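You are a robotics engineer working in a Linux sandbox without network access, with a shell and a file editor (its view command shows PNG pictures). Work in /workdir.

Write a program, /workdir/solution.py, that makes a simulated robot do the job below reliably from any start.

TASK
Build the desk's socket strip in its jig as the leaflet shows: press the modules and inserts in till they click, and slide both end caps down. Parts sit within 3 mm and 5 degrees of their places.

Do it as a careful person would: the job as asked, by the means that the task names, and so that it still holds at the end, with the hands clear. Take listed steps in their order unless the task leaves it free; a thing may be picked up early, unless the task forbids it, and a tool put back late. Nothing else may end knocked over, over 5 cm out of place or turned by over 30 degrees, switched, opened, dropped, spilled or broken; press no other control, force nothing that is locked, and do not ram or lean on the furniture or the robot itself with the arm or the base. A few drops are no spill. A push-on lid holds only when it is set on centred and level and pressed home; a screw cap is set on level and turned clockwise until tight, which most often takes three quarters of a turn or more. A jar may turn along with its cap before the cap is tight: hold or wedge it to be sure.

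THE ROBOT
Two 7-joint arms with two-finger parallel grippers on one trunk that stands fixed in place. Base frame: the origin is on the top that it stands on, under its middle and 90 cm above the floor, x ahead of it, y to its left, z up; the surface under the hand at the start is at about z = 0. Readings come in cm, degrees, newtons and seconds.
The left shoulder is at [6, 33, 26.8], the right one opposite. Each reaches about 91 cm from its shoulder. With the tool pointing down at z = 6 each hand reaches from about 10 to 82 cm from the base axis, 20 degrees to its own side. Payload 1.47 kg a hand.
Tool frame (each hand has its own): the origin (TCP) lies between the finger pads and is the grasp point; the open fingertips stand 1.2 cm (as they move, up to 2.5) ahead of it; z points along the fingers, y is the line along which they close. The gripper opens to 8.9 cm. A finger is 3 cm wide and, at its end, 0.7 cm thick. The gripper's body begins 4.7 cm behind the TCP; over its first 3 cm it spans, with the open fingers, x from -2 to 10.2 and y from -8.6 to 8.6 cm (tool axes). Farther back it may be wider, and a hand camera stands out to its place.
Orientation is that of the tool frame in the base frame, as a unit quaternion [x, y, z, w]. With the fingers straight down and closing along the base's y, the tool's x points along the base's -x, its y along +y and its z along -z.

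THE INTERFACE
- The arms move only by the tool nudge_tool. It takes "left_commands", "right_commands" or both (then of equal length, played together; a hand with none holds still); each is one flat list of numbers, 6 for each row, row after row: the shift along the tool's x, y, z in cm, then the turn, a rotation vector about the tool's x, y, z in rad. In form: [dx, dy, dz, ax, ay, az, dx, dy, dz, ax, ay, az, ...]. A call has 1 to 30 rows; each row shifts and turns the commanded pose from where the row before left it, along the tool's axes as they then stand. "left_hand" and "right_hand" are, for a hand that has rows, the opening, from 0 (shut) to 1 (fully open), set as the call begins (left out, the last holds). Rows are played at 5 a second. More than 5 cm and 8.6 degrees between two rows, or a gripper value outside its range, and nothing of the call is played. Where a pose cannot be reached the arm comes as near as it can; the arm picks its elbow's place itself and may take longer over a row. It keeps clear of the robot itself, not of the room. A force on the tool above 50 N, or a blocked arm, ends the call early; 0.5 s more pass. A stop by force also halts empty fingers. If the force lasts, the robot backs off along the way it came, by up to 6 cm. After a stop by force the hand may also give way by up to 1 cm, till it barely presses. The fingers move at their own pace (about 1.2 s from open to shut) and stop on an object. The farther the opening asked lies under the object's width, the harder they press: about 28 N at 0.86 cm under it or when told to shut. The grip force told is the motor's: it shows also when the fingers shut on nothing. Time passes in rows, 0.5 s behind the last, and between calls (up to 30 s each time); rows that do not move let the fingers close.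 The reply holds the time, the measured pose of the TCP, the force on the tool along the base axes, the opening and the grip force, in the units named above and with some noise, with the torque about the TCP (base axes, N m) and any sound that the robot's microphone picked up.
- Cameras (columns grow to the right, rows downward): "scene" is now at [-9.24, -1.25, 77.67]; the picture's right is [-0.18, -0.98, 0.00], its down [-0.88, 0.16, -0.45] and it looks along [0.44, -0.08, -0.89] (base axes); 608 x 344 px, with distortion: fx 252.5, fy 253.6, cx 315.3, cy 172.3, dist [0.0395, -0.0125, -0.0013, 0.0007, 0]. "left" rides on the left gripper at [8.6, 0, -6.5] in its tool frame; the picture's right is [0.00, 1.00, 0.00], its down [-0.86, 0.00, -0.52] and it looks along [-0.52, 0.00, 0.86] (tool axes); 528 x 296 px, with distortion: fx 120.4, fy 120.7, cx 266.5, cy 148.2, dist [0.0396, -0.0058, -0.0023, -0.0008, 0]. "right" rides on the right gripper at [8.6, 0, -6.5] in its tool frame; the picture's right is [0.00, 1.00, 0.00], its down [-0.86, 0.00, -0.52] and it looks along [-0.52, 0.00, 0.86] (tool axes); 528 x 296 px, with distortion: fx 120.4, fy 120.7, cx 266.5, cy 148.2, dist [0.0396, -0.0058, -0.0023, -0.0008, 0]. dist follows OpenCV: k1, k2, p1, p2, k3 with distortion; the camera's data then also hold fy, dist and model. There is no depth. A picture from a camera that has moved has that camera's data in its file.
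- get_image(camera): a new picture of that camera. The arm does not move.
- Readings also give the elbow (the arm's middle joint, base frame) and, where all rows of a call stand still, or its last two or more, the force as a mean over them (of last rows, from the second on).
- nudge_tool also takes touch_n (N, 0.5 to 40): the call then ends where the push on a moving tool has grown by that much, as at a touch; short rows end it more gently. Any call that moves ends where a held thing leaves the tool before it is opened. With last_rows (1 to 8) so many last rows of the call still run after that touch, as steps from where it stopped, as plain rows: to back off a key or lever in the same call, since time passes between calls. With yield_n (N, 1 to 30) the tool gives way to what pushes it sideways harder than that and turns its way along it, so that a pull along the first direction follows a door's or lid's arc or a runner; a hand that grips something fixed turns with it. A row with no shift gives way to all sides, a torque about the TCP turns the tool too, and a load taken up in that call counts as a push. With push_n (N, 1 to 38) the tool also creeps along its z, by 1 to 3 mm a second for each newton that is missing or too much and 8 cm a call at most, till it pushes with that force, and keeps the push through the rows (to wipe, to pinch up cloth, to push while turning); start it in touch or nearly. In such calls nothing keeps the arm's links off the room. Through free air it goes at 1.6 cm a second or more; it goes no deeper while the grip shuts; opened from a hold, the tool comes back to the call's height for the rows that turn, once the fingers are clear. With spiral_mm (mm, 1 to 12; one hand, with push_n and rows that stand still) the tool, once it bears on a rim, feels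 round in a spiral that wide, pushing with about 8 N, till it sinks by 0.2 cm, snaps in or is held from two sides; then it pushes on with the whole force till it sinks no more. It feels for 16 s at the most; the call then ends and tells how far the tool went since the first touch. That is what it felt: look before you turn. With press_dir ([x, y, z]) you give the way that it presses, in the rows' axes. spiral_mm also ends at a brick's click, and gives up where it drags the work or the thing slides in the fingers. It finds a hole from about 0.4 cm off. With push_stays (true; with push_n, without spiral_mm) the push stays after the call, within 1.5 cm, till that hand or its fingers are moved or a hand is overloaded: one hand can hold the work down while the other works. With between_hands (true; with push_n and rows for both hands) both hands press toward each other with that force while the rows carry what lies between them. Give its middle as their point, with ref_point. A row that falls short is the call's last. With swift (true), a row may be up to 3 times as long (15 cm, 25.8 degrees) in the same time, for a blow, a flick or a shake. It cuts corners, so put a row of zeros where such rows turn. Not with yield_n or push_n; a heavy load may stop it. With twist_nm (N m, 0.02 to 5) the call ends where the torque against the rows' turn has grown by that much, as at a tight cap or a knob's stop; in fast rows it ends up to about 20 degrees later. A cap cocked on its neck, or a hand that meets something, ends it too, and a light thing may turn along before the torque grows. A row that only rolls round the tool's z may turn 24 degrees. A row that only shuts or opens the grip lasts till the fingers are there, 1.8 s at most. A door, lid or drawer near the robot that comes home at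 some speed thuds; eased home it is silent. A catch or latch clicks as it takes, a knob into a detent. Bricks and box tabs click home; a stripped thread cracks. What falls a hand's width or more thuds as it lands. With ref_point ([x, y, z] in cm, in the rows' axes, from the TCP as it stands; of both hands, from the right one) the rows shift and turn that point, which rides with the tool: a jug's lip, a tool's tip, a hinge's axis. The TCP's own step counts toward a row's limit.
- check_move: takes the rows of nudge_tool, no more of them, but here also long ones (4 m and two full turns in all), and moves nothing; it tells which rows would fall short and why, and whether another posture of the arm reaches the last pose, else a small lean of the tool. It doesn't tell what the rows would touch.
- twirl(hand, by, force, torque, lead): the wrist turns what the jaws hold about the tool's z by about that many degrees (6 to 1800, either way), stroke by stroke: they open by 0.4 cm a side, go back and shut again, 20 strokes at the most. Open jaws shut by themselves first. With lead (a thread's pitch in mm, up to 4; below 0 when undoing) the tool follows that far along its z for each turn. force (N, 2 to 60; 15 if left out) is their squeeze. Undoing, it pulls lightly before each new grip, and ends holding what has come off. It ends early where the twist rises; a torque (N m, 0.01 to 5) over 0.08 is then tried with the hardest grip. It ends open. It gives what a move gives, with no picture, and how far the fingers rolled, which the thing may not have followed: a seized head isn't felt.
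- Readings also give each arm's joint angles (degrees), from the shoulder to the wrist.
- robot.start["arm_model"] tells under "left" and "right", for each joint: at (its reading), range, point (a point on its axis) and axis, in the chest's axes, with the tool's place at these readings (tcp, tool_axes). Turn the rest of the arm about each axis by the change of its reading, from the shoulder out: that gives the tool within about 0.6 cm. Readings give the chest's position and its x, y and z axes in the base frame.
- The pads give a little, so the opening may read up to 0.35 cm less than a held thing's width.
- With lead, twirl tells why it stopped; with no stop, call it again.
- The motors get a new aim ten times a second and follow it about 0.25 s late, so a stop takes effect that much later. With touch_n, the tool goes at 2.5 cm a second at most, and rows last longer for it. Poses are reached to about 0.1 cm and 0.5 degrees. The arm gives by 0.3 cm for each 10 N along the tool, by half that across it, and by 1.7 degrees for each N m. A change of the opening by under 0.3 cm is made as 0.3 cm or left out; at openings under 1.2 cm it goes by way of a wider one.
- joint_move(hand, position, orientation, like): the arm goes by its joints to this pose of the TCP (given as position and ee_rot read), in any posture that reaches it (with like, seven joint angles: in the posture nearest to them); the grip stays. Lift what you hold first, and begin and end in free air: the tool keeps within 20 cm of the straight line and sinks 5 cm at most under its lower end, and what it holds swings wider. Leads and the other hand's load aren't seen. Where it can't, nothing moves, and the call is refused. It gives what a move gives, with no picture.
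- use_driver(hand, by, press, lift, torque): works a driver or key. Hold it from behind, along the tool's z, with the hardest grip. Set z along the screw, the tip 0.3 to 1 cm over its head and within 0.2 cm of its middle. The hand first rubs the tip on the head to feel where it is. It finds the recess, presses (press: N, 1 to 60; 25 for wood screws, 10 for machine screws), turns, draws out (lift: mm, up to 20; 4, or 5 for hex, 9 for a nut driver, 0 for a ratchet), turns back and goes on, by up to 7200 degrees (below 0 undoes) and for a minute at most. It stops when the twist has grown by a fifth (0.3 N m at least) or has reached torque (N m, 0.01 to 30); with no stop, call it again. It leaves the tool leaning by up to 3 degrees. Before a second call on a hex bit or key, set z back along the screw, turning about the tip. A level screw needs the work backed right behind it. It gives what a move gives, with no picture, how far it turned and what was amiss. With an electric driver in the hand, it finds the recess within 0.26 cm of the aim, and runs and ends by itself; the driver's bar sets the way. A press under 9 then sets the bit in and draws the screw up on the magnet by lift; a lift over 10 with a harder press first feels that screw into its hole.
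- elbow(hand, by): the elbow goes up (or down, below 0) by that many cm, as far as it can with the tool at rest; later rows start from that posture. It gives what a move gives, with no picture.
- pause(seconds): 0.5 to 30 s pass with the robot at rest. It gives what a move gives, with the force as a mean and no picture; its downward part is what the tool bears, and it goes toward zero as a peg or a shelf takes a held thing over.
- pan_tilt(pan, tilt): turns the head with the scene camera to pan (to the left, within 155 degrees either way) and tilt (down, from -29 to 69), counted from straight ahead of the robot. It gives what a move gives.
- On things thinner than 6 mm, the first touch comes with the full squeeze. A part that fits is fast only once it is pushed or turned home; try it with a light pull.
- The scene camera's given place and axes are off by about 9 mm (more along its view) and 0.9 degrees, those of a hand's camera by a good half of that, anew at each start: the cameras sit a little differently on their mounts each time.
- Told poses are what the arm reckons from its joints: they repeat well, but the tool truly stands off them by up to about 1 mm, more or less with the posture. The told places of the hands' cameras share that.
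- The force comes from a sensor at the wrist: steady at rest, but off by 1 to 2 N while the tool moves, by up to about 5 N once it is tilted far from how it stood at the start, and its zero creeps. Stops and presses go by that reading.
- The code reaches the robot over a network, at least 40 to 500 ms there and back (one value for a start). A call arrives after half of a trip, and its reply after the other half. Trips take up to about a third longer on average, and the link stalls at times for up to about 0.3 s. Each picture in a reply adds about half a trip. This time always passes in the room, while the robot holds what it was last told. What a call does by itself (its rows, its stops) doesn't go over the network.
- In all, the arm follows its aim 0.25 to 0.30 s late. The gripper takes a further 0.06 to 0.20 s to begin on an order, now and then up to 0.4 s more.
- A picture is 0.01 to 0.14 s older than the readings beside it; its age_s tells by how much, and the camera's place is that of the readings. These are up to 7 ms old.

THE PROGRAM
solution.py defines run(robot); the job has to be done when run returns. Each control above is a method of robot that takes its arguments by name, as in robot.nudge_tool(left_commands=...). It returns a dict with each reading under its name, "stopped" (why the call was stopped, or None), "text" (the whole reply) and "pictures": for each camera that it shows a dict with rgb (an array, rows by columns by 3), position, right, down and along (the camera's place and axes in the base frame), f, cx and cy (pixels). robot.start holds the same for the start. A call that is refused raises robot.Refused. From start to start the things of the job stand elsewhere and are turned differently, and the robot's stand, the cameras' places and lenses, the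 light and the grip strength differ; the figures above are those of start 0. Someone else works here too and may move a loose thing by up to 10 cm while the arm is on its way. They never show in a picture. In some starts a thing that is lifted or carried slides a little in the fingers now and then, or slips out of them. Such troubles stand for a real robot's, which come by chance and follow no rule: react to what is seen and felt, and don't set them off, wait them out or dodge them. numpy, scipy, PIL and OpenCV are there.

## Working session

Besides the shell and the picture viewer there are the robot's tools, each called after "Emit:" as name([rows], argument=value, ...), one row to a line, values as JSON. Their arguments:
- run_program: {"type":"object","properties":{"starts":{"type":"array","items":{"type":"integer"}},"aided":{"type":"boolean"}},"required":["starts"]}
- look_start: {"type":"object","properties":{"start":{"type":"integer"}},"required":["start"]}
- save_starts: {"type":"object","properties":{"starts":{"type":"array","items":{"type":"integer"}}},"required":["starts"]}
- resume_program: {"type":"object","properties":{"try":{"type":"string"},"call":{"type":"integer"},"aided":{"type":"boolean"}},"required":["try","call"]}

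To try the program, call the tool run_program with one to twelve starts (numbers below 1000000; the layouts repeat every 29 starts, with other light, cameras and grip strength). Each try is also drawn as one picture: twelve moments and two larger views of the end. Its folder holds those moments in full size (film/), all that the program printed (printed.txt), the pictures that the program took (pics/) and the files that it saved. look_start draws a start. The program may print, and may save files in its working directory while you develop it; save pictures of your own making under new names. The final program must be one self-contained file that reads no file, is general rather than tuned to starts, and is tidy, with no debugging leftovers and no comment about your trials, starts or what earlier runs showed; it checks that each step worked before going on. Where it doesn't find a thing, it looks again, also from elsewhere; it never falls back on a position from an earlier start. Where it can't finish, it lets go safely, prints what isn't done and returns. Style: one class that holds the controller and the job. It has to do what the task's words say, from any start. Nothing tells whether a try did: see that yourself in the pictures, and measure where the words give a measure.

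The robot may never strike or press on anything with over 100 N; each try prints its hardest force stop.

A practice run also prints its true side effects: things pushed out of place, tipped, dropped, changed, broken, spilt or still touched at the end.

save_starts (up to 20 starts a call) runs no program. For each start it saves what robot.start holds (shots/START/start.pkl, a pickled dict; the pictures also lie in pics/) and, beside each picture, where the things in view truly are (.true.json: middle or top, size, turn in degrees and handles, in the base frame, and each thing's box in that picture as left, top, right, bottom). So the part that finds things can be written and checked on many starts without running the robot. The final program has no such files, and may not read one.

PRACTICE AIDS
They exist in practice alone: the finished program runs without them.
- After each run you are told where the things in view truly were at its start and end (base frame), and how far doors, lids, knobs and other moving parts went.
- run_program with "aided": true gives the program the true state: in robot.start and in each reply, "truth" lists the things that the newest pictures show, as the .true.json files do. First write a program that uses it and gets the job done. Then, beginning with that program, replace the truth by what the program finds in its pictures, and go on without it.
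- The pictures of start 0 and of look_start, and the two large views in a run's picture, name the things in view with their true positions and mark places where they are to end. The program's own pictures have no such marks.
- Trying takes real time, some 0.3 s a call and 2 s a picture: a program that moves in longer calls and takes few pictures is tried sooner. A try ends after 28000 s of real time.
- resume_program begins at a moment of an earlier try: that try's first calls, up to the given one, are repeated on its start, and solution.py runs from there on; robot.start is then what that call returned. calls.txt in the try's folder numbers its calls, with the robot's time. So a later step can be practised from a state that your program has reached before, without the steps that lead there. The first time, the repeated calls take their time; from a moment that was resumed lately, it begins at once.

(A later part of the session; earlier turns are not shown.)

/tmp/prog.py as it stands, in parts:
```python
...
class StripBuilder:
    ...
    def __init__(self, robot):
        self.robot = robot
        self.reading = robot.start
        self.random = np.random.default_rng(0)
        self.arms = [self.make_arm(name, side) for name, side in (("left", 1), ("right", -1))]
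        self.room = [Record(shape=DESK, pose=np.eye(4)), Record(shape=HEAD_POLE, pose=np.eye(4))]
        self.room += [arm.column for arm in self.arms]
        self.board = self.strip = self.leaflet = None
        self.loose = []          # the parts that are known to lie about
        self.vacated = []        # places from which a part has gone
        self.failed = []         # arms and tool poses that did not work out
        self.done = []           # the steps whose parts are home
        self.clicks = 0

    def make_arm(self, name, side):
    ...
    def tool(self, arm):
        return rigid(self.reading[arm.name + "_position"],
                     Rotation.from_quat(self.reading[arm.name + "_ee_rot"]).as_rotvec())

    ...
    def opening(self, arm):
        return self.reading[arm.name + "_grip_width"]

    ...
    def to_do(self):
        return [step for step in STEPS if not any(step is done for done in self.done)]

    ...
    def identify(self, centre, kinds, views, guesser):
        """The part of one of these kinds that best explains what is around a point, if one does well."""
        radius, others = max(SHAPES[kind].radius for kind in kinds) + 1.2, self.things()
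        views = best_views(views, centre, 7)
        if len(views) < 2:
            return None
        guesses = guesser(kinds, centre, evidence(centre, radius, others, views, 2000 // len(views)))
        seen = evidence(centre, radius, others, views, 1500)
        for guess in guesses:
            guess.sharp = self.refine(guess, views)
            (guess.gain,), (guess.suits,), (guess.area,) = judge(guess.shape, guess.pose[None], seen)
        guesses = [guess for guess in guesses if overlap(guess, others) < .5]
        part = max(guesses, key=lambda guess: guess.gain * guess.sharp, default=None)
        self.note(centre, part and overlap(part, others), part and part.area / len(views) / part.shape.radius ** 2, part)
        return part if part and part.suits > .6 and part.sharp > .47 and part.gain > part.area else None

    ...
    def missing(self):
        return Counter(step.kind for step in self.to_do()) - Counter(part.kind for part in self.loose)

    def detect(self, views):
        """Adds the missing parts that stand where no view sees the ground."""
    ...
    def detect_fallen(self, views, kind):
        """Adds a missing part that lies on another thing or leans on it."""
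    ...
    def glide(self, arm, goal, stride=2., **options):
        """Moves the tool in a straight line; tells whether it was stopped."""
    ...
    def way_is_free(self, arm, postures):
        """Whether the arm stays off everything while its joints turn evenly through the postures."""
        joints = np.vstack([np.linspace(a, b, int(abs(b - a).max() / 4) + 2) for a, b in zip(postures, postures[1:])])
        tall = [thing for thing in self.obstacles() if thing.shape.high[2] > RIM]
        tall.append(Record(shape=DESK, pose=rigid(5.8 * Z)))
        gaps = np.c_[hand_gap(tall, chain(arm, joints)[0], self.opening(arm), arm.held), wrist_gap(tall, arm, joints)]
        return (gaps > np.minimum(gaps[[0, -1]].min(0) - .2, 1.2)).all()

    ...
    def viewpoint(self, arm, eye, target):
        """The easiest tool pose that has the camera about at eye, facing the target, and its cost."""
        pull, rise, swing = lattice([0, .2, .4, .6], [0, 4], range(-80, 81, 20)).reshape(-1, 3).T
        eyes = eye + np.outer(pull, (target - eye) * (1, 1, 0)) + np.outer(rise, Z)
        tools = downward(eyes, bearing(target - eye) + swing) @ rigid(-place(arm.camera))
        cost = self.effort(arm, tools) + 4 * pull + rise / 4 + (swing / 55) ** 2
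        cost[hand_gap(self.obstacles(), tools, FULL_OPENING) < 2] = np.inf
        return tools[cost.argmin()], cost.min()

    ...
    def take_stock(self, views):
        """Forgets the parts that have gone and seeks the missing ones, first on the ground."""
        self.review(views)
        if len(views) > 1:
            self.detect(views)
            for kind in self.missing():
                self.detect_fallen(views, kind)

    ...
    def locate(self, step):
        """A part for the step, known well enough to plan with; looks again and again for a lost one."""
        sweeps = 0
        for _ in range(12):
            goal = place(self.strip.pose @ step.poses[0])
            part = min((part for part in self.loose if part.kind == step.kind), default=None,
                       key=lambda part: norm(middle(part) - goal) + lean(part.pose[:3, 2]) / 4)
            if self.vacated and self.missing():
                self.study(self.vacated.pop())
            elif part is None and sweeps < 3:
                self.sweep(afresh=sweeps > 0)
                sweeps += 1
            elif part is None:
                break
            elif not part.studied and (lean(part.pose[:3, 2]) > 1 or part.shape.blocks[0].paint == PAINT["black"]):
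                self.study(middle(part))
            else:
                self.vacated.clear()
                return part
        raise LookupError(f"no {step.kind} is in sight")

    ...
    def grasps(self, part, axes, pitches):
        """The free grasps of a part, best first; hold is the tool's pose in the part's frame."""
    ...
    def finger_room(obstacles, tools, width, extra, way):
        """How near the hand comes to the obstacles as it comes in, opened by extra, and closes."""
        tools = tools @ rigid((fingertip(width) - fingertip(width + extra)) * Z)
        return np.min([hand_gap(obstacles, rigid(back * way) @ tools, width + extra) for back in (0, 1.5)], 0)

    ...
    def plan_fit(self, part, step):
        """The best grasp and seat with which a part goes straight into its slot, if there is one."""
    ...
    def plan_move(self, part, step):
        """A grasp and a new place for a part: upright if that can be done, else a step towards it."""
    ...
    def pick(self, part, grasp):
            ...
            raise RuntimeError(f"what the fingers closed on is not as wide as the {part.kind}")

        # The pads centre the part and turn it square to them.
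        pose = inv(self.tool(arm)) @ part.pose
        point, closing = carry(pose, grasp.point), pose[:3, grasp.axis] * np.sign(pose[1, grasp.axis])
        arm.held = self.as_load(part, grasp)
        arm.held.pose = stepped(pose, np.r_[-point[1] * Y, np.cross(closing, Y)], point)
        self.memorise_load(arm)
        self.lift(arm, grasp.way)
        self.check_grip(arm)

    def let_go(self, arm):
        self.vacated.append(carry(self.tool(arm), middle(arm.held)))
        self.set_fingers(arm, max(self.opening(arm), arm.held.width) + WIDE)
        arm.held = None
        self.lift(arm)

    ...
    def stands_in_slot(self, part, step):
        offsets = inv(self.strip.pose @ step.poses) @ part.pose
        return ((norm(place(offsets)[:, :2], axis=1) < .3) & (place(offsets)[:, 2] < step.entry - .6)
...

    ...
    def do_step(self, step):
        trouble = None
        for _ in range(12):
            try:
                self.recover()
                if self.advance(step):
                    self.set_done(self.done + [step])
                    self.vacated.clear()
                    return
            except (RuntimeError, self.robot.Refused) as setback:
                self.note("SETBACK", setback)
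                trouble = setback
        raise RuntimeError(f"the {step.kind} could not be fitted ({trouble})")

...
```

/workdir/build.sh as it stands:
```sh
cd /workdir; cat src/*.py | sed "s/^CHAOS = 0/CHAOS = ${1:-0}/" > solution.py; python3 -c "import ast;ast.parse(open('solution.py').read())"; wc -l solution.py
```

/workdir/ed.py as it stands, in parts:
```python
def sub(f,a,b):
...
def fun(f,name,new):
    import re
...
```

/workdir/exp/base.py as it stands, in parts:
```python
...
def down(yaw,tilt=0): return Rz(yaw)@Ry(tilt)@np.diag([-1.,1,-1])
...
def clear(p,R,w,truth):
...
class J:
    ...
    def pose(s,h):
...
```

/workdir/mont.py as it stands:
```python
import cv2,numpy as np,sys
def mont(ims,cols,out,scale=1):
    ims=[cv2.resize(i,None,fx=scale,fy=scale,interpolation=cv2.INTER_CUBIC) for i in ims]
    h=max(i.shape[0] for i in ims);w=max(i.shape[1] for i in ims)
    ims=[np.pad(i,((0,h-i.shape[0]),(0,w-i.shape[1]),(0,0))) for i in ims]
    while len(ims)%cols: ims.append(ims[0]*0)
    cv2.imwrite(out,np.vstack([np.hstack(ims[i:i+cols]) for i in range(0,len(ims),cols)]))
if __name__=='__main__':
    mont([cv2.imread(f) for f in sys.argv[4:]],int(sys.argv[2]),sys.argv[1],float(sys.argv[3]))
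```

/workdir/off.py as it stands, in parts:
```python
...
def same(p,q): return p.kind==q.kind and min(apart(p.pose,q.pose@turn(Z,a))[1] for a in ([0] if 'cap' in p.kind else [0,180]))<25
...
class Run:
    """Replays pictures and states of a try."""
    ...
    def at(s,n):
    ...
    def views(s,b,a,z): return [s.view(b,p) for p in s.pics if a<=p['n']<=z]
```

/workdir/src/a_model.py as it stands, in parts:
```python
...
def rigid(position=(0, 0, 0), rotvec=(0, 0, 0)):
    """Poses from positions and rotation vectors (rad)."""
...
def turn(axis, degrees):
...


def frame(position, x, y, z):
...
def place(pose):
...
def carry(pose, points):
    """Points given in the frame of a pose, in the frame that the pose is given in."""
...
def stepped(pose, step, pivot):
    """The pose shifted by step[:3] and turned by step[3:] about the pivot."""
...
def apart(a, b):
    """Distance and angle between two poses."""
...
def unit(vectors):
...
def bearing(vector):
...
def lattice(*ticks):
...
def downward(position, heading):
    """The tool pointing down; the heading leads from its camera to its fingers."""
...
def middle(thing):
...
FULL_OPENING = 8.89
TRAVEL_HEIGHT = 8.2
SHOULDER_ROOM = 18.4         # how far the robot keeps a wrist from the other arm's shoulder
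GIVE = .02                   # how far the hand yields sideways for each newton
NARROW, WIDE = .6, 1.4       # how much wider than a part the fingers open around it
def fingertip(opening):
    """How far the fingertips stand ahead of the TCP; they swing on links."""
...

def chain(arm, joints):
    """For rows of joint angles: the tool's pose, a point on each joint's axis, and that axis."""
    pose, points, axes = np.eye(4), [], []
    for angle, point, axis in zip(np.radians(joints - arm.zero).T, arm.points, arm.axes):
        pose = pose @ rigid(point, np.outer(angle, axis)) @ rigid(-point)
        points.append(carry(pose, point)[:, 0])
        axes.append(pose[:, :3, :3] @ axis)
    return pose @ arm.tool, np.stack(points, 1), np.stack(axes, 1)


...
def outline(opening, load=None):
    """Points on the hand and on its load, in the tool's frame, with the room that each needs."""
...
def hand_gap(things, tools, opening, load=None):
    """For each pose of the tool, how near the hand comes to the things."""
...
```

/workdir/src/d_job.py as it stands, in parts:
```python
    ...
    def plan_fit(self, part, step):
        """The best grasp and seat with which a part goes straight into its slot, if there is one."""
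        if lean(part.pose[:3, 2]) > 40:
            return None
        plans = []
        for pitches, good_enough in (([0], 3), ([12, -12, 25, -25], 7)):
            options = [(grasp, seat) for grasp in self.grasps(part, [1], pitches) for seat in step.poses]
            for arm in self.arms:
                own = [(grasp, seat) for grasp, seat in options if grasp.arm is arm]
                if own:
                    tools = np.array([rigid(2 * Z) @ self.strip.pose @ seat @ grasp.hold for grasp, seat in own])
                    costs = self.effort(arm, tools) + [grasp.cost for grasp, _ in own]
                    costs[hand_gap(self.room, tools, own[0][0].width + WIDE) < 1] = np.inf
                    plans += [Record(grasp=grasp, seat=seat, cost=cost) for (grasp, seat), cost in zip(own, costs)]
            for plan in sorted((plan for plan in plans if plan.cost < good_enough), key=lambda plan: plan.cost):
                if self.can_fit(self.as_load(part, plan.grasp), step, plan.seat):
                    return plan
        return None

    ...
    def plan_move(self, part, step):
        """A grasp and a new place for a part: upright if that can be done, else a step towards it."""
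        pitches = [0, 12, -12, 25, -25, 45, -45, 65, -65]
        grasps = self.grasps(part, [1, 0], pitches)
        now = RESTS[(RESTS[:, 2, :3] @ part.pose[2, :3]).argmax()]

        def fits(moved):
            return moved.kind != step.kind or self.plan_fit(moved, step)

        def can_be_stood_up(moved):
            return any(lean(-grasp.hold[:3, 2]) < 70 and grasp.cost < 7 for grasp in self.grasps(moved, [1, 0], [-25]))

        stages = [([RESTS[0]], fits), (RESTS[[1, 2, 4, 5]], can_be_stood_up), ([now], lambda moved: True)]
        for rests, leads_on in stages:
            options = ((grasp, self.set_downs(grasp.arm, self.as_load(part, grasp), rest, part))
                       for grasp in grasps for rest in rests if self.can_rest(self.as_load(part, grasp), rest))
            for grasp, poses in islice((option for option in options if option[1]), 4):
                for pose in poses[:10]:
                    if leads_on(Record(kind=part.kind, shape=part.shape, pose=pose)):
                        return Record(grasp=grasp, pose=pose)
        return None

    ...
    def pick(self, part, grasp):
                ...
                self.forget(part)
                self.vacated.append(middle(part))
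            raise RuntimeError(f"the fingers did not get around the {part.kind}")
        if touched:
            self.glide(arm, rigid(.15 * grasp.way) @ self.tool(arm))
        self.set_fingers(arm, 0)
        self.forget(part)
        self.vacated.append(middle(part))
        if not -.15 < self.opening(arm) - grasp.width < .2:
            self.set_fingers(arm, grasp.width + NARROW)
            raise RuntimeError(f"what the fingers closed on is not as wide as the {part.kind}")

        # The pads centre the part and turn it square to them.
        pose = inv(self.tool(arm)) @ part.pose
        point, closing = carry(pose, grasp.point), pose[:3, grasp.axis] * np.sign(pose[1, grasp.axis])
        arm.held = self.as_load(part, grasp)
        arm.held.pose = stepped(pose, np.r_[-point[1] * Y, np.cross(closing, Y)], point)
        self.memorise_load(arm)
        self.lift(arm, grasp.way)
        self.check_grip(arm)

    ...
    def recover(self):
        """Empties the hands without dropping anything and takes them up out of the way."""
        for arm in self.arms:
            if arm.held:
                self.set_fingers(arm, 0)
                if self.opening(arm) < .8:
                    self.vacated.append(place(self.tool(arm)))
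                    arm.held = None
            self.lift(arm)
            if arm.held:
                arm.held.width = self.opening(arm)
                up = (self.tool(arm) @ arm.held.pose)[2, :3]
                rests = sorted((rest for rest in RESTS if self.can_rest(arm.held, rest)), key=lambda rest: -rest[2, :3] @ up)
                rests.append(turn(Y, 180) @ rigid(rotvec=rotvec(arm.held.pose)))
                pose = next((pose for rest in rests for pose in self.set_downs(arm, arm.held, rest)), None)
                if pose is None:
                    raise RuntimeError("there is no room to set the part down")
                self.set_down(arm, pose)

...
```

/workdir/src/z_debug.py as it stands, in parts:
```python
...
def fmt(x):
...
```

```bash
cd /workdir && python3 - <<'E'
from ed import *
sub('b','''        return part if part and part.suits > .6 and part.sharp > .47 and part.gain > part.area else None''',
'''        if part is None or part.suits < .6 or part.area < .4 * len(views) * part.shape.radius ** 2:
            return None
        return part if part.sharp > .47 and part.gain / part.area > np.interp(part.sharp, (.5, .75), (1, .45)) else None''')
E
cat > t13.py <<'E'
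from off import *
for name in sys.argv[1:]:
    R=Run(name); n=R.states[0][0]; b=R.at(n); V=[v for v in R.views(b,0,n)][1:]; t=time.time(); print('##',name,len(V))
    old=b.loose; b.loose=[]; pr=b.note; b.note=lambda *a:0; b.detect(V)
    print('  redetect missing',dict(b.missing()),len(b.loose),'max shift',max(min([norm(middle(p)-middle(q)) for q in b.loose if same(p,q)]+[9]) for p in old).round(2),'min area',min(p.area/7/p.shape.radius**2 for p in b.loose).round(2))
    b.loose=old
    for kind in ['switch module','fuse module','white mains module','charging module','end cap']:
        for W in (V[:9],):
            k=len(b.loose); b.detect_fallen(W,kind)
            if len(b.loose)>k: print('  FALSE',fmt(b.loose[-1]),b.loose[-1].area/7/b.loose[-1].shape.radius**2); b.loose.pop()
    print('  ',round(time.time()-t))
E
export OMP_NUM_THREADS=1 OPENBLAS_NUM_THREADS=1; L=($(cd runs; ls -d 012_*)); python3 t13.py ${L[@]:0:6} > /tmp/a.txt & python3 t13.py ${L[@]:6:6} > /tmp/b.txt; wait; cat /tmp/a.txt /tmp/b.txt | sed -E 's/ +/ /g' | tr '\n' ' ' | sed 's/##/\n/g'
```

```text
 012_start116 18  redetect missing {} 11 max shift 0.0 min area 1.1  54 
 012_start117 18  redetect missing {} 11 max shift 0.0 min area 1.34  52 
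 012_start120 18  redetect missing {} 11 max shift 0.0 min area 1.45  44 
 012_start122 18  redetect missing {} 11 max shift 0.0 min area 1.4  51 
 012_start123 18  redetect missing {} 11 max shift 0.0 min area 1.35  52 
 012_start124 18  redetect missing {} 11 max shift 0.0 min area 1.19  53 
 012_start125 18  redetect missing {} 11 max shift 0.01 min area 1.45  48 
 012_start126 18  redetect missing {} 11 max shift 0.01 min area 1.29  47 
 012_start127 18  redetect missing {} 11 max shift 0.0 min area 1.35  38 
 012_start129 18  redetect missing {} 11 max shift 0.0 min area 1.39  47 
 012_start130 18  redetect missing {} 11 max shift 0.0 min area 1.07  42 
 012_start131 18  redetect missing {} 11 max shift 0.0 min area 1.36  39 
```

```bash
cd /workdir && grep -n "raised(\|TRAVEL_HEIGHT\|self.lift(arm, " src/*.py | cut -c1-170; cat > e3.py <<'E'
from ed import *
import re
fun('a','raised','')
sub('a','TRAVEL_HEIGHT = 8.2\n','LOW, HIGH = 8.2, 12          # travelling heights: over the strip, and over a part that stands on it\n')
for f in ('c_move','d_job'):
    p=f'/workdir/src/{f}.py'; s=open(p).read(); open(p,'w').write(re.sub(r'(?<![.\w])raised\(','self.raised(',s))
fun('c','lift','''
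    def travel_height(self):
        return HIGH if self.wary or any(middle(part)[2] > 3.8 for part in self.loose) else LOW

    def raised(self, tools, opening, load=None, way=Z):
        """The tool moved along a way till all of the hand and its load is at the travelling height."""
        lowest = carry(tools, outline(opening, load)[0])[..., 2].min(-1)
        return rigid(np.multiply.outer(np.maximum(self.travel_height() - lowest, 0) / way[2], way)) @ tools

    def lift(self, arm):
        goal = self.raised(self.tool(arm), self.opening(arm), arm.held)
        if apart(self.tool(arm), goal)[0] > .3:
            self.glide(arm, goal, **({"touch_n": 18} if arm.held else {}))
''')
sub('d','self.lift(arm, grasp.way)','self.lift(arm)')
sub('c','rigid(5.8 * Z)','rigid((self.travel_height() - 2.4) * Z)')
sub('c','''        tools = downward(eyes, bearing(target - eye) + swing) @ rigid(-place(arm.camera))
''','''        tools = self.raised(downward(eyes, bearing(target - eye) + swing) @ rigid(-place(arm.camera)), FULL_OPENING)
''')
sub('b','''        self.clicks = 0
''','''        self.wary = False        # whether something went wrong since the parts were last seen
        self.clicks = 0
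''')
sub('c','''                self.vacated.clear()
                return part''','''                self.vacated, self.wary = [], False
                return part''')
sub('d','''                trouble = setback
''','''                trouble, self.wary = setback, True
''')
E
python3 e3.py; python3 - <<'E'
import re
p='/workdir/src/a_model.py'; s=open(p).read(); open(p,'w').write(re.sub(r'\n{4,}','\n\n\n',s))
E
cat > t14.py <<'E'
from off import *
CASES=[('011_start4',184,195),('011_start7',257,268),('011_start9',153,164),('011_start11',61,72),('011_start13',61,72),('009_start2',237,250),('008_start18',96,106)]
for name,a,z in CASES:
    R=Run(name); b=R.at(a); V=R.views(b,a,z); t=time.time(); b.note=lambda *a:0; b.wary=False
    b.take_stock(V); p=b.loose[-1]; st=b.to_do()[0]; print('##',name,fmt(p),p.pose[2,:3],b.stands_in_slot(p,st))
    G=b.grasps(p,[1,0],[0, 12, -12, 25, -25, 45, -45, 65, -65])
    print('  grasps',len(G),'fit',fmt(b.plan_fit(p,st))); print('  move',fmt(b.plan_move(p,st)),round(time.time()-t))
E
python3 t14.py | sed -E 's/ +/ /g'
```

```text
src/a_model.py:327:TRAVEL_HEIGHT = 8.2
src/a_model.py:413:def raised(tools, opening, load=None, way=Z):
src/a_model.py:416:    return rigid(np.multiply.outer(np.maximum(TRAVEL_HEIGHT - lowest, 0) / way[2], way)) @ tools
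src/c_move.py:27:        goal = raised(self.tool(arm), self.opening(arm), arm.held, way)
src/d_job.py:17:            ends = np.array([tools[0], raised(tools[0], width, way=way)])
src/d_job.py:96:        cost = np.maximum(self.effort(arm, tools), self.effort(arm, raised(tools, load.width, load)))
src/d_job.py:133:        hover = raised(part.pose @ grasp.hold, grasp.width, way=grasp.way)
src/d_job.py:190:        self.lift(arm, grasp.way)
src/d_job.py:202:        self.travel(arm, raised(pose @ inv(load.pose), load.width, load))
src/d_job.py:220:        self.travel(arm, raised(tool_at(0), load.width, load))
src/d_job.py:259:        hover = raised(home, step.fingers)
## 011_start4 fuse module [26.65 -7.74 4.79] yaw -161.7 lean 82 g/a 1.6 su 0.87 sh 0.49 [ 0.37 -0.92 0.14] False
 grasps 20 fit None
 move right axis 0 cost 7.8/0.0 tip [-0. -0.46 -1.5 ] z [-0. 0.91 -0.42] to [ 43.62 -16.97 4.95] up [0. 0. 1.] 3
## 011_start7 charging module [21.26 -5.04 4.58] yaw -91.8 lean 88 g/a 1.5 su 0.97 sh 0.70 [-0.89 -0.45 0.04] False
 grasps 0 fit None
 move None 4
## 011_start9 fuse module [24.83 1.51 5.39] yaw -63.1 lean 93 g/a 2.5 su 0.97 sh 0.74 [-0.98 -0.18 -0.05] False
 grasps 110 fit None
 move right axis 1 cost 6.6/0.0 tip [-0.19 -0. -1.62] z [ 0.91 -0. -0.42] to [43.43 -6.99 4.95] up [0. 0. 1.] 5
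## 011_start11 switch module [21.62 13.3 6.78] yaw -88.9 lean 0 g/a 1.4 su 0.91 sh 0.63 [-0. 0. 1.] False
 grasps 1162 fit right axis 1 cost 0.4/0.9 tip [ 0. 0. -1.8] z [ 0. 0. -1.]
 move right axis 0 cost 0.2/0.0 tip [ 0. -0. -1.8] z [ 0. -0. -1.] to [31.48 1. 4.95] up [0. 0. 1.] 5
## 011_start13 switch module [23.74 12.43 6.76] yaw -94.9 lean 0 g/a 1.7 su 0.90 sh 0.65 [ 0. -0. 1.] False
 grasps 1236 fit right axis 1 cost 0.4/0.8 tip [ 0. 0. -1.8] z [ 0. 0. -1.]
 move right axis 0 cost 0.2/0.0 tip [ 0. -0. -1.8] z [ 0. -0. -1.] to [ 30.59 -12.05 4.95] up [0. 0. 1.] 5
## 009_start2 charging module [26.45 -2.76 5.12] yaw 89.0 lean 72 g/a 1.6 su 0.92 sh 0.63 [ 0.95 -0.01 0.3 ] False
 grasps 346 fit None
 move left axis 1 cost 2.9/0.0 tip [-0.54 0. -0.75] z [-0.91 0. -0.42] to [38.51 18.05 4.95] up [0. 0. 1.] 3
## 008_start18 fuse module [26.56 14.19 4.52] yaw -89.4 lean 0 g/a 1.6 su 0.90 sh 0.75 [0. 0. 1.] True
 grasps 629 fit right axis 1 cost 1.3/1.6 tip [ 0.55 0. -1.4 ] z [ 0. 0. -1.]
 move right axis 1 cost 1.2/0.0 tip [ 0. 0. -1.4] z [ 0. 0. -1.] to [36.54 8.14 4.95] up [0. 0. 1.] 6
```

```bash
cd /workdir && cat > e4.py <<'E'
from ed import *
fun('d','grasps','''
    def grasps(self, part, pinches, pitches):
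        """The free grasps of a part, best first; hold is the tool's pose in the part's frame."""
        up, obstacles, found = part.pose[2, :3], self.obstacles(part), []
        offset, depth = lattice([0, .55, -.55, 1.1, -1.1], [1.3, .9, .6, .3, 0]).reshape(-1, 2).T
        for pinch, sign, pitch in product([p for p in pinches if abs(up[p.axis]) < .72], (1, -1), pitches):
            closing, width = sign * np.eye(3)[pinch.axis], pinch.width
            level = unit(up - closing * (up @ closing))
            face = np.sign(level) * (abs(level) == abs(level).max())
            holds = (frame(pinch.point, np.cross(face, closing), closing, -face) @ turn(Y, pitch)
                     @ rigid(np.outer(offset, X) + np.outer(depth - fingertip(width), Z)))
            tools, way = part.pose @ holds, part.pose[:3, :3] @ level
            ends = np.array([tools[0], self.raised(tools[0], width, way=way)])
            efforts = [self.effort(arm, ends).max() for arm in self.arms]
            if np.isinf(efforts).all() or hand_gap(obstacles, ends[1], width + WIDE)[0] < .3:
                continue
            gap = self.finger_room(obstacles, tools, width, NARROW, way)
            cost = abs(pitch) / 15 + offset ** 2 + 2 * (1.3 - depth) ** 2 + 8 * np.maximum(.35 - gap, 0)
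            found += [Record(**vars(pinch), arm=arm, hold=holds[k], way=way, cost=cost[k] + effort + 3 * pinch.slack)
                      for arm, effort in zip(self.arms, efforts) if np.isfinite(effort)
                      for k in np.flatnonzero(gap > .1)]
        return sorted(found, key=lambda grasp: grasp.cost)
''')
sub('a','def chain(arm, joints):','''def head_pinches(part, axes):
    """Where the pads take a part along these axes: by its head, or by its foot if it is upside down."""
    box = part.shape.blocks[0 if part.pose[2, 2] > -.7 else 1]
    point = np.r_[(box.low + box.high)[:2] / 2, box.low[2] + .5]
    return [Record(axis=axis, point=point, width=(box.high - box.low)[axis], slack=0) for axis in axes]


def corner_pinches(part):
    """Where the pads take a part by its highest corner; there it may be narrower by the slack."""
    size = part.shape.high - part.shape.low
    corner = np.clip(3 * part.pose[2, :3], -1, 1) * np.maximum(size / 2 - 1.1, 0)
    return [Record(axis=axis, point=part.shape.middle + corner * (np.arange(3) != axis), width=size[axis],
                   slack=min(size[axis] / 2, 1.3)) for axis in range(3)]


def chain(arm, joints):''')
sub('d','self.grasps(part, [1], pitches) for seat in step.poses]','self.grasps(part, head_pinches(part, [1]), pitches) for seat in step.poses]')
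sub('d','''        grasps = self.grasps(part, [1, 0], pitches)
''','''        grasps = self.grasps(part, head_pinches(part, [1, 0]), pitches)
        if not grasps or grasps[0].cost > 6:
            grasps = sorted(grasps + self.grasps(part, corner_pinches(part), pitches), key=lambda grasp: grasp.cost)
''')
sub('d','self.grasps(moved, [1, 0], [-25])','self.grasps(moved, head_pinches(moved, [1, 0]), [-25])')
sub('d','if not -.15 < self.opening(arm) - grasp.width < .2:','if not -.15 - grasp.slack < self.opening(arm) - grasp.width < .2:')
sub('d','''        arm.held.pose = stepped(pose, np.r_[-point''','''        arm.held.width = self.opening(arm)
        arm.held.pose = stepped(pose, np.r_[-point''')
E
python3 e4.py; sed -i 's/b.grasps(p,\[1,0\],/b.grasps(p,head_pinches(p,[1,0]),/' t14.py; python3 t14.py | sed -E 's/ +/ /g' | head -9; bash build.sh 0.5
```

```text
## 011_start4 fuse module [26.65 -7.74 4.79] yaw -161.7 lean 82 g/a 1.6 su 0.87 sh 0.49 [ 0.37 -0.92 0.14] False
 grasps 20 fit None
 move right axis 0 cost 7.8/0.0 tip [-0. -0.46 -1.5 ] z [-0. 0.91 -0.42] to [ 43.62 -16.97 4.95] up [0. 0. 1.] 3
## 011_start7 charging module [21.26 -5.04 4.58] yaw -91.8 lean 88 g/a 1.5 su 0.97 sh 0.70 [-0.89 -0.45 0.04] False
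 grasps 0 fit None
 move right axis 2 cost 7.1/0.0 tip [ 0.4 -1.83 -2.08] z [0.98 0.21 0. ] to [ 30.23 -11.92 1.91] up [-1. 0. 0.] 6
## 011_start9 fuse module [24.83 1.51 5.39] yaw -63.1 lean 93 g/a 2.5 su 0.97 sh 0.74 [-0.98 -0.18 -0.05] False
 grasps 110 fit None
 move right axis 1 cost 6.6/0.0 tip [-0.19 -0. -1.62] z [ 0.91 -0. -0.42] to [43.43 -6.99 4.95] up [0. 0. 1.] 4
1628 solution.py
```

Emit:
run_program(starts=[133,136,137,139,140,141,143,144], aided=true)

```text
start 133: the program ran to its end; ended at 1065 s after 585 calls; force stops 0; side effects: none; picture: runs/013_start133/film.png
truly, at the start (base frame, cm): channel end cap middle [15.2, 21.6, 1.3], turned 2.0 degrees; channel end cap middle [44.6, -28.4, 3.1], turned 55.0 degrees; switch module middle [40.6, -17.8, 3.1], turned -102.0 degrees; fuse module middle [43.9, 6.4, 3.1], turned 110.0 degrees; white mains module middle [36.5, 15.3, 2.9], turned -7.0 degrees; white mains module middle [35.0, -7.3, 2.9], turned 69.0 degrees; red mains module middle [46.2, 18.3, 2.9], turned -64.0 degrees; charging module middle [44.0, -1.0, 2.9], turned -171.0 degrees; network module middle [18.5, -18.3, 2.7], turned 41.0 degrees; network insert middle [37.8, 10.0, 2.0], turned 138.0 degrees; network insert middle [41.2, -13.6, 2.0], turned 31.0 degrees; socket strip leaflet middle [62.3, -8.5, 13.3], turned -94.0 degrees; green assembly board middle [33.5, 0.0, 1.1], turned -90.0 degrees; spray bottle trigger middle [64.8, 30.2, 22.5], turned to -0.0 degrees (shut 0.0, open 20.0); socket strip channel middle [26.5, 0.0, 2.6], turned -90.0 degrees; spray bottle middle [65.2, 33.9, 13.5], turned 84.0 degrees
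truly, at the end (base frame, cm): channel end cap middle [15.2, 21.6, 1.3], turned 2.0 degrees; channel end cap middle [44.6, -28.4, 3.1], turned 55.0 degrees; switch module middle [26.5, 11.2, 3.5], turned 90.0 degrees; fuse module middle [26.5, 8.9, 3.5], turned 90.0 degrees; white mains module middle [26.5, 1.1, 3.3], turned 90.0 degrees; white mains module middle [26.5, 5.6, 3.3], turned 90.0 degrees; red mains module middle [26.5, -3.4, 3.3], turned -90.0 degrees; charging module middle [26.5, -6.8, 3.3], turned 90.0 degrees; network module middle [10.8, -9.7, 2.2], turned -58.0 degrees; network insert middle [37.8, 10.0, 2.0], turned 138.0 degrees; network insert middle [41.2, -13.6, 2.0], turned 31.0 degrees; sponge middle [43.0, 46.0, 1.6]
truly, parts that move: spray bottle trigger turns from 0 (shut) to 20 (open) degrees: -0 at the start, -0 to -0 on the way, -0 at the end; left desk cable flap turns from 0 (shut) to 105 (open) degrees: -0 at the start, -0 to -0 on the way, -0 at the end
Stopped: the network module could not be fitted (the fingers did not get around the network module)
Not done: network module, network insert, network insert, end cap, end cap
real 1415 cpu 52

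start 136: the program ran to its end; ended at 413 s after 268 calls; force stops 0; side effects: none; picture: runs/013_start136/film.png
truly, at the start (base frame, cm): channel end cap middle [19.1, 24.4, 3.1], turned 23.0 degrees; switch module middle [39.6, -0.5, 3.1], turned -28.0 degrees; fuse module middle [26.9, 24.6, 3.1], turned -110.0 degrees; white mains module middle [41.1, 13.1, 2.9], turned -81.0 degrees; white mains module middle [29.2, -10.7, 2.9], turned 176.0 degrees; red mains module middle [28.3, 17.4, 2.9], turned 92.0 degrees; charging module middle [29.8, 0.4, 2.9], turned -44.0 degrees; network module middle [28.3, -32.4, 2.6], turned 119.0 degrees; network insert middle [35.9, 22.5, 2.0], turned 156.0 degrees; network insert middle [34.4, -11.6, 2.0], turned -60.0 degrees; socket strip leaflet middle [57.7, -0.4, 13.3], turned -92.0 degrees; spray bottle trigger middle [62.8, 36.0, 22.5], turned to -0.0 degrees (shut 0.0, open 20.0); green assembly board middle [28.5, 0.0, 1.1], turned -90.0 degrees; spray bottle middle [63.4, 39.6, 13.5], turned 80.0 degrees; sponge middle [38.0, 46.0, 1.6]; socket strip channel middle [21.5, 0.0, 2.6], turned -90.0 degrees
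truly, at the end (base frame, cm): channel end cap middle [19.1, 24.4, 3.1], turned 23.0 degrees; channel end cap middle [9.6, -14.6, 1.3], turned -6.0 degrees; switch module middle [21.5, 11.2, 3.5], turned 90.0 degrees; fuse module middle [21.5, 9.0, 3.5], turned 90.0 degrees; white mains module middle [21.5, 5.6, 3.3], turned -90.0 degrees; white mains module middle [12.1, 11.3, 2.7], turned -106.0 degrees; red mains module middle [28.3, 17.4, 2.9], turned 92.0 degrees; charging module middle [29.8, 0.4, 2.9], turned -44.0 degrees; network module middle [28.3, -32.4, 2.6], turned 119.0 degrees; network insert middle [34.4, -11.6, 2.0], turned -60.0 degrees
truly, parts that move: spray bottle trigger turns from 0 (shut) to 20 (open) degrees: -0 at the start, -0 to -0 on the way, -0 at the end; left desk cable flap turns from 0 (shut) to 105 (open) degrees: -0 at the start, -0 to -0 on the way, -0 at the end
Stopped: the white mains module could not be fitted (the arm found no way)
Not done: white mains module, red mains module, charging module, network module, network insert, network insert, end cap, end cap
real 576 cpu 37

start 137: the program ran to its end; ended at 2042 s after 1232 calls; force stops 0; side effects: none; picture: runs/013_start137/film.png
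truly, at the start (base frame, cm): channel end cap middle [23.6, 19.2, 3.1], turned 3.0 degrees; channel end cap middle [21.5, -25.2, 3.1], turned 15.0 degrees; switch module middle [38.4, -5.8, 3.1], turned -76.0 degrees; fuse module middle [40.8, 3.5, 3.1], turned -163.0 degrees; white mains module middle [40.0, 10.5, 2.9], turned -90.0 degrees; white mains module middle [43.5, -15.2, 2.9], turned -4.0 degrees; red mains module middle [32.6, 19.6, 2.9], turned -26.0 degrees; charging module middle [49.6, 12.2, 1.4], turned -178.0 degrees; network module middle [41.2, -37.1, 2.7], turned -147.0 degrees; network insert middle [45.0, 2.0, 2.0], turned 53.0 degrees; network insert middle [33.6, -11.5, 2.0], turned -146.0 degrees; spray bottle trigger middle [67.0, 26.0, 22.5], turned to -0.0 degrees (shut 0.0, open 20.0); spray bottle middle [67.7, 29.6, 13.5], turned 78.0 degrees; socket strip channel middle [26.5, -5.0, 2.6], turned -90.0 degrees; green assembly board middle [33.5, -5.0, 1.1], turned -90.0 degrees; socket strip leaflet middle [62.0, -5.0, 13.3], turned -88.0 degrees
truly, at the end (base frame, cm): channel end cap middle [26.6, 8.8, 3.1], turned 90.0 degrees; channel end cap middle [26.5, -18.8, 3.1], turned -90.0 degrees; switch module middle [26.6, 6.2, 3.5], turned -90.0 degrees; fuse module middle [26.6, 4.0, 3.5], turned -90.0 degrees; white mains module middle [26.5, 0.6, 3.3], turned -91.0 degrees; white mains module middle [26.5, -3.9, 3.3], turned -90.0 degrees; red mains module middle [26.5, -8.4, 3.3], turned -90.0 degrees; charging module middle [26.5, -11.8, 3.3], turned 90.0 degrees; network module middle [26.5, -15.1, 3.3], turned -90.0 degrees; network insert middle [26.5, -14.0, 5.1], turned -90.0 degrees; network insert middle [26.5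, -16.2, 5.1], turned 90.0 degrees; sponge middle [43.0, 41.0, 1.6]
truly, parts that move: spray bottle trigger turns from 0 (shut) to 20 (open) degrees: -0 at the start, -0 to -0 on the way, -0 at the end; left desk cable flap turns from 0 (shut) to 105 (open) degrees: -0 at the start, -0 to -0 on the way, -0 at the end
The socket strip is built.
real 2609 cpu 96

start 139: the program ran to its end; ended at 1363 s after 763 calls; force stops 0; side effects: none; picture: runs/013_start139/film.png
truly, at the start (base frame, cm): channel end cap middle [22.7, 20.6, 3.1], turned -92.0 degrees; channel end cap middle [38.2, -31.2, 3.1], turned -32.0 degrees; switch module middle [37.0, -21.0, 3.1], turned 85.0 degrees; fuse module middle [36.2, 0.2, 3.1], turned 5.0 degrees; white mains module middle [36.7, 9.0, 2.9], turned 115.0 degrees; white mains module middle [35.4, -12.6, 2.9], turned -154.0 degrees; red mains module middle [46.1, 11.0, 2.9], turned -143.0 degrees; charging module middle [45.9, -8.2, 2.9], turned 11.0 degrees; network module middle [45.6, -24.3, 2.9], turned -110.0 degrees; network insert middle [44.0, 19.0, 2.0], turned -90.0 degrees; network insert middle [49.8, -16.9, 0.8], turned -161.0 degrees; green assembly board middle [33.5, -5.0, 1.1], turned -90.0 degrees; socket strip channel middle [26.5, -5.0, 2.6], turned -90.0 degrees; socket strip leaflet middle [61.5, -2.0, 13.3], turned -89.0 degrees; spray bottle trigger middle [72.5, 26.2, 22.5], turned to -0.0 degrees (shut 0.0, open 20.0); sponge middle [43.0, 41.0, 1.6]
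truly, at the end (base frame, cm): channel end cap middle [26.5, -18.9, 3.1], turned -90.0 degrees; fuse module middle [26.5, 3.9, 3.5], turned 91.0 degrees; white mains module middle [26.5, 0.6, 3.3], turned 90.0 degrees; white mains module middle [26.5, -3.9, 3.3], turned -90.0 degrees; red mains module middle [26.5, -8.4, 3.3], turned 90.0 degrees; charging module middle [26.5, -11.8, 3.3], turned 90.0 degrees; network module middle [26.5, -15.2, 3.3], turned -90.0 degrees; network insert middle [26.5, -14.1, 5.1], turned -90.0 degrees; network insert middle [26.5, -16.3, 5.1], turned 90.0 degrees; sponge middle [43.0, 41.0, 1.6]
truly, parts that move: spray bottle trigger turns from 0 (shut) to 20 (open) degrees: -0 at the start, -0 to -0 on the way, -0 at the end; left desk cable flap turns from 0 (shut) to 105 (open) degrees: -0 at the start, -0 to -0 on the way, -0 at the end
The socket strip is built.
real 1766 cpu 55

start 140: the program ran to its end; ended at 926 s after 610 calls; force stops 0; side effects: none; picture: runs/013_start140/film.png
truly, at the start (base frame, cm): channel end cap middle [23.7, 33.3, 3.1], turned -59.0 degrees; channel end cap middle [32.9, -27.8, 2.8], turned -146.0 degrees; switch module middle [33.2, -0.5, 3.1], turned -179.0 degrees; fuse module middle [36.7, 13.0, 3.1], turned -20.0 degrees; white mains module middle [38.9, 22.0, 2.9], turned 43.0 degrees; white mains module middle [45.4, 1.7, 2.9], turned 71.0 degrees; red mains module middle [36.5, 29.0, 2.9], turned -90.0 degrees; charging module middle [37.6, 5.9, 2.9], turned 14.0 degrees; network module middle [24.9, -18.2, 2.9], turned 145.0 degrees; network insert middle [45.3, 17.9, 2.0], turned -121.0 degrees; network insert middle [49.9, -9.3, 0.9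], turned 89.0 degrees; socket strip leaflet middle [61.4, 4.3, 13.3], turned -90.0 degrees; green assembly board middle [33.5, 5.0, 1.1], turned -90.0 degrees; socket strip channel middle [26.5, 5.0, 2.6], turned -90.0 degrees; spray bottle trigger middle [67.6, 32.0, 22.5], turned to -0.0 degrees (shut 0.0, open 20.0); sponge middle [43.0, 51.0, 1.6]
truly, at the end (base frame, cm): channel end cap middle [26.0, 19.7, 3.1], turned 90.0 degrees; channel end cap middle [26.5, -8.8, 3.1], turned -89.0 degrees; switch module middle [26.5, 16.3, 3.5], turned 90.0 degrees; fuse module middle [26.5, 14.0, 3.5], turned 90.0 degrees; white mains module middle [26.5, 10.7, 3.3], turned 90.0 degrees; white mains module middle [26.5, 6.2, 3.3], turned 90.0 degrees; red mains module middle [26.5, 1.7, 3.3], turned -90.0 degrees; charging module middle [26.5, -1.7, 3.3], turned -90.0 degrees; network module middle [26.5, -5.1, 3.3], turned 90.0 degrees; network insert middle [26.5, -4.0, 5.1], turned -90.0 degrees; network insert middle [26.5, -6.2, 5.1], turned -90.0 degrees; sponge middle [43.0, 51.0, 1.6]
truly, parts that move: spray bottle trigger turns from 0 (shut) to 20 (open) degrees: -0 at the start, -0 to -0 on the way, -0 at the end; left desk cable flap turns from 0 (shut) to 105 (open) degrees: -0 at the start, -0 to -0 on the way, -0 at the end
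The socket strip is built.
real 1457 cpu 45

start 141: the program ran to its end; ended at 1223 s after 722 calls; force stops 0; side effects: none; picture: runs/013_start141/film.png
truly, at the start (base frame, cm): channel end cap middle [23.3, 25.3, 3.1], turned -32.0 degrees; channel end cap middle [34.4, -20.2, 3.1], turned 82.0 degrees; switch module middle [46.6, 2.0, 3.1], turned 88.0 degrees; fuse module middle [43.2, 11.8, 3.1], turned -157.0 degrees; white mains module middle [39.0, 19.0, 2.9], turned 100.0 degrees; white mains module middle [39.9, -5.1, 2.9], turned -130.0 degrees; red mains module middle [39.5, 25.8, 2.9], turned -176.0 degrees; charging module middle [41.5, -12.0, 2.9], turned -79.0 degrees; network module middle [45.8, -21.3, 2.9], turned -168.0 degrees; network insert middle [44.9, 27.6, 2.0], turned 127.0 degrees; network insert middle [35.8, -11.0, 2.0], turned 28.0 degrees; green assembly board middle [33.5, 5.0, 1.1], turned -90.0 degrees; socket strip channel middle [26.5, 5.0, 2.6], turned -90.0 degrees; socket strip leaflet middle [63.0, 4.5, 13.3], turned -94.0 degrees; sponge middle [43.0, 51.0, 1.6]; spray bottle trigger middle [73.6, 38.2, 22.5], turned to -0.0 degrees (shut 0.0, open 20.0)
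truly, at the end (base frame, cm): channel end cap middle [26.5, 18.8, 3.1], turned 90.0 degrees; channel end cap middle [26.5, -8.8, 3.1], turned -90.0 degrees; switch module middle [26.5, 16.2, 3.5], turned 90.0 degrees; fuse module middle [26.5, 14.0, 3.5], turned -90.0 degrees; white mains module middle [26.5, 10.6, 3.3], turned 90.0 degrees; white mains module middle [26.5, 6.1, 3.3], turned 90.0 degrees; red mains module middle [26.5, 1.6, 3.3], turned 90.0 degrees; charging module middle [26.6, -1.8, 3.3], turned -90.0 degrees; network module middle [26.6, -5.1, 3.3], turned -90.0 degrees; network insert middle [26.6, -6.2, 5.1], turned 90.0 degrees; network insert middle [26.6, -4.0, 5.1], turned 90.0 degrees; sponge middle [43.0, 51.0, 1.6]
truly, parts that move: spray bottle trigger turns from 0 (shut) to 20 (open) degrees: -0 at the start, -0 to -0 on the way, -0 at the end; left desk cable flap turns from 0 (shut) to 105 (open) degrees: -0 at the start, -0 to -0 on the way, -0 at the end
The socket strip is built.
real 1581 cpu 54

start 143: the program ran to its end; ended at 1175 s after 715 calls; force stops 0; side effects: none; picture: runs/013_start143/film.png
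truly, at the start (base frame, cm): channel end cap middle [20.8, 23.4, 3.1], turned 155.0 degrees; channel end cap middle [43.9, -32.5, 3.1], turned -154.0 degrees; switch module middle [37.6, -21.5, 3.1], turned 10.0 degrees; fuse module middle [34.7, 0.3, 3.1], turned -32.0 degrees; white mains module middle [28.1, 15.4, 2.9], turned -20.0 degrees; white mains module middle [44.3, -10.8, 2.9], turned 21.0 degrees; red mains module middle [40.0, 12.0, 2.9], turned 90.0 degrees; charging module middle [45.0, 4.2, 2.9], turned -4.0 degrees; network module middle [24.2, -27.9, 2.9], turned 24.0 degrees; network insert middle [35.0, 12.7, 2.0], turned 144.0 degrees; network insert middle [33.5, -23.8, 2.0], turned 65.0 degrees; socket strip leaflet middle [62.0, -8.5, 13.3], turned -97.0 degrees; spray bottle trigger middle [69.5, 32.1, 22.5], turned to -0.0 degrees (shut 0.0, open 20.0); green assembly board middle [33.5, -5.0, 1.1], turned -90.0 degrees; socket strip channel middle [26.5, -5.0, 2.6], turned -90.0 degrees; sponge middle [43.0, 41.0, 1.6]
truly, at the end (base frame, cm): channel end cap middle [26.4, 8.7, 3.1], turned 90.0 degrees; channel end cap middle [26.4, -18.9, 3.1], turned -90.0 degrees; switch module middle [26.5, 6.2, 3.5], turned -90.0 degrees; fuse module middle [26.5, 3.9, 3.5], turned -90.0 degrees; white mains module middle [26.5, 0.6, 3.3], turned -90.0 degrees; white mains module middle [26.5, -3.9, 3.3], turned -90.0 degrees; red mains module middle [26.5, -8.4, 3.3], turned 90.0 degrees; charging module middle [26.5, -11.8, 3.3], turned -90.0 degrees; network module middle [26.5, -15.2, 3.3], turned 90.0 degrees; network insert middle [26.5, -16.3, 5.1], turned -90.0 degrees; network insert middle [26.5, -14.1, 5.1], turned 90.0 degrees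; sponge middle [43.0, 41.0, 1.6]
truly, parts that move: spray bottle trigger turns from 0 (shut) to 20 (open) degrees: -0 at the start, -0 to -0 on the way, -0 at the end; left desk cable flap turns from 0 (shut) to 105 (open) degrees: -0 at the start, -0 to -0 on the way, -0 at the end
The socket strip is built.
real 1572 cpu 53

start 144: the program ran to its end; ended at 1170 s after 761 calls; force stops 0; side effects: none; picture: runs/013_start144/film.png
truly, at the start (base frame, cm): channel end cap middle [22.1, 27.5, 3.1], turned -145.0 degrees; channel end cap middle [16.2, -18.9, 3.1], turned -163.0 degrees; switch module middle [35.1, -12.8, 3.1], turned 118.0 degrees; fuse module middle [38.5, 9.5, 3.1], turned -162.0 degrees; white mains module middle [30.1, 15.4, 2.9], turned -135.0 degrees; white mains module middle [38.6, -6.4, 2.9], turned -83.0 degrees; red mains module middle [30.2, 24.4, 2.9], turned -74.0 degrees; charging module middle [41.8, 2.6, 2.9], turned -167.0 degrees; network module middle [24.1, -30.6, 2.9], turned 128.0 degrees; network insert middle [36.7, 17.2, 2.0], turned 63.0 degrees; network insert middle [34.5, -17.4, 2.0], turned 28.0 degrees; spray bottle trigger middle [64.6, 30.7, 22.5], turned to -0.0 degrees (shut 0.0, open 20.0); socket strip leaflet middle [57.5, 3.8, 13.3], turned -88.0 degrees; spray bottle middle [63.9, 34.3, 13.5], turned 101.0 degrees; sponge middle [38.0, 46.0, 1.6]; green assembly board middle [28.5, 0.0, 1.1], turned -90.0 degrees
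truly, at the end (base frame, cm): channel end cap middle [21.5, 13.7, 3.1], turned 90.0 degrees; channel end cap middle [21.5, -13.9, 3.1], turned -90.0 degrees; switch module middle [21.5, 11.2, 3.5], turned -90.0 degrees; fuse module middle [21.5, 9.0, 3.5], turned 90.0 degrees; white mains module middle [21.5, 5.6, 3.3], turned -90.0 degrees; white mains module middle [21.5, 1.1, 3.3], turned -90.0 degrees; red mains module middle [21.5, -3.4, 3.3], turned -90.0 degrees; charging module middle [21.5, -6.8, 3.3], turned -90.0 degrees; network module middle [21.5, -10.2, 3.3], turned -89.0 degrees; network insert middle [21.5, -11.3, 5.1], turned -88.0 degrees; network insert middle [21.5, -9.1, 5.1], turned 91.0 degrees; sponge middle [38.0, 46.0, 1.6]
truly, parts that move: spray bottle trigger turns from 0 (shut) to 20 (open) degrees: -0 at the start, -0 to -0 on the way, -0 at the end; left desk cable flap turns from 0 (shut) to 105 (open) degrees: -0 at the start, -0 to -0 on the way, -0 at the end
The socket strip is built.
real 1639 cpu 54
```

```bash
cd /workdir && for s in 133 136 137 139 140 141 143 144; do echo "## $s: drops $(grep -c '^CHAOS [^l]' runs/013_start$s/log.txt); $(grep SETBACK runs/013_start$s/log.txt | grep -v 'not properly' | sed 's/SETBACK the//' | sort | uniq -c | sed -E 's/ +/ /g' | tr '\n' ';')"; done; echo; tac runs/013_start136/log.txt | sed '/CHAOS lies/q' | tac | grep -v " pic " | sed -E 's/ +/ /g' | cut -c1-170 | grep -v "^ \.[0-9]* t.* joint" | head -24; echo; grep -n "end cap" runs/013_start136/log.txt | head -3 | sed -E 's/ +/ /g'
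```

```text
## 133: drops 5;  11 fingers did not get around the network module;
## 136: drops 2;  12 arm found no way;
## 137: drops 8;  2 white mains module does not go into its slot; 2 SETBACK what the fingers closed on is not as wide as the network insert;
## 139: drops 5; 
## 140: drops 3; 
## 141: drops 6; 
## 143: drops 4;  1 arm was held up; 1 SETBACK what the fingers closed on is not as wide as the network insert;
## 144: drops 5;  1 arm found no way;

CHAOS lies [12.1, 11.3, 2.7] -106.00 85
SETBACK the white mains module is not properly between the fingers
 .216 t325.6 nudge r [20.49, 8.99, 14.43] F[0.7, -0.8, -0.4] w0.0/23.0 
===== white mains module call 216 cpu 22.90 missing {'white mains module': 1}
study [20.5 9.03 12.91]
 .217 t328.0 nudge r [20.51, 9.04, 14.39] F[0.3, -0.5, -0.3] w8.87/0.1 {'right_hand': 1.0} 
[12. 11.87 2.17] 0.00 1.94 white mains module [12.14 11.19 2.78] yaw -175.4 lean 86 g/a 2.7 su 0.92 sh 0.68
part white mains module [41.07 13.05 2.99] yaw 98.4 lean 0 g/a 3.3 su 0.95 sh 0.87
fit right axis 1 cost 0.3/0.6 tip [ 0. -0. -1.8] z [ 0. -0. -1.]
 .228 t343.5 nudge r [18.92, 7.29, 13.26] F[0.2, -0.5, -0.1] w6.29/0.1 {'right_hand': 0.71} 
approach 2 0.94 [ 0.03 -0.03 -0.02] 0.46 white mains module [41.09 13.01 2.98] yaw 98.9 lean 0 g/a 3.3 su 0.95 sh 0.87
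 .233 t350.4 nudge r [41.06, 13.04, 6.1] F[0.4, -0.4, 0.0] w6.29/0.0 {'touch_n': 4} 
 .234 t351.8 nudge r [41.06, 12.99, 5.59] F[0.0, -0.3, -0.1] w6.29/0.1 {'touch_n': 4} 
 .235 t353.8 nudge r [41.07, 13.0, 5.61] F[-0.4, -1.0, 2.4] w4.87/27.4 {'right_hand': 0.0} 
 .237 t357.5 nudge r [41.09, 12.96, 12.88] F[0.2, -0.5, -0.4] w4.87/28.0 {'touch_n': 18} 
 .239 t360.5 nudge r [21.54, 5.47, 11.02] F[0.3, -0.3, 0.0] w4.87/27.8 {'touch_n': 5} 
load 0.91 0.91 [-0.05 0. ]
truth white mains module [21.55 5.48 8.39] yaw 89.8 lean 0 [ 0.05 0.12 -0.19] -90.00 0 
strip 0.70 [21.48 -0.1 4.4 ]
 .241 t362.8 nudge r [21.49, 5.55, 10.41] F[0.2, -0.7, -0.5] w4.87/27.9 {'touch_n': 4} 
 .242 t364.7 nudge r [21.55, 5.5, 9.25] F[0.4, -0.2, -0.3] w4.87/27.7 {'touch_n': 4} 
 .243 t366.9 nudge r [21.47, 5.46, 7.98] F[0.6, -0.4, -2.1] w4.87/27.2 {'touch_n': 4} stopped in row 8 (right hand): the force on the tool changed by as much as was asked
load 0.91 0.91 [0. 0.]
truth white mains module [21.48 5.47 5.35] yaw 89.9 lean 0 [ 0.02 0.13 -0.05] -90.00 0 

48:[ 8.99 -14.63 2.1 ] -0.03 1.74 end cap [ 9.59 -14.74 1.33] yaw -6.0 lean 87 g/a 3.9 su 0.96 sh 0.88
51:[19.51 24.36 2.9 ] -0.08 1.54 end cap [19.09 24.37 3.14] yaw 22.9 lean 0 g/a 4.0 su 0.96 sh 0.81
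```

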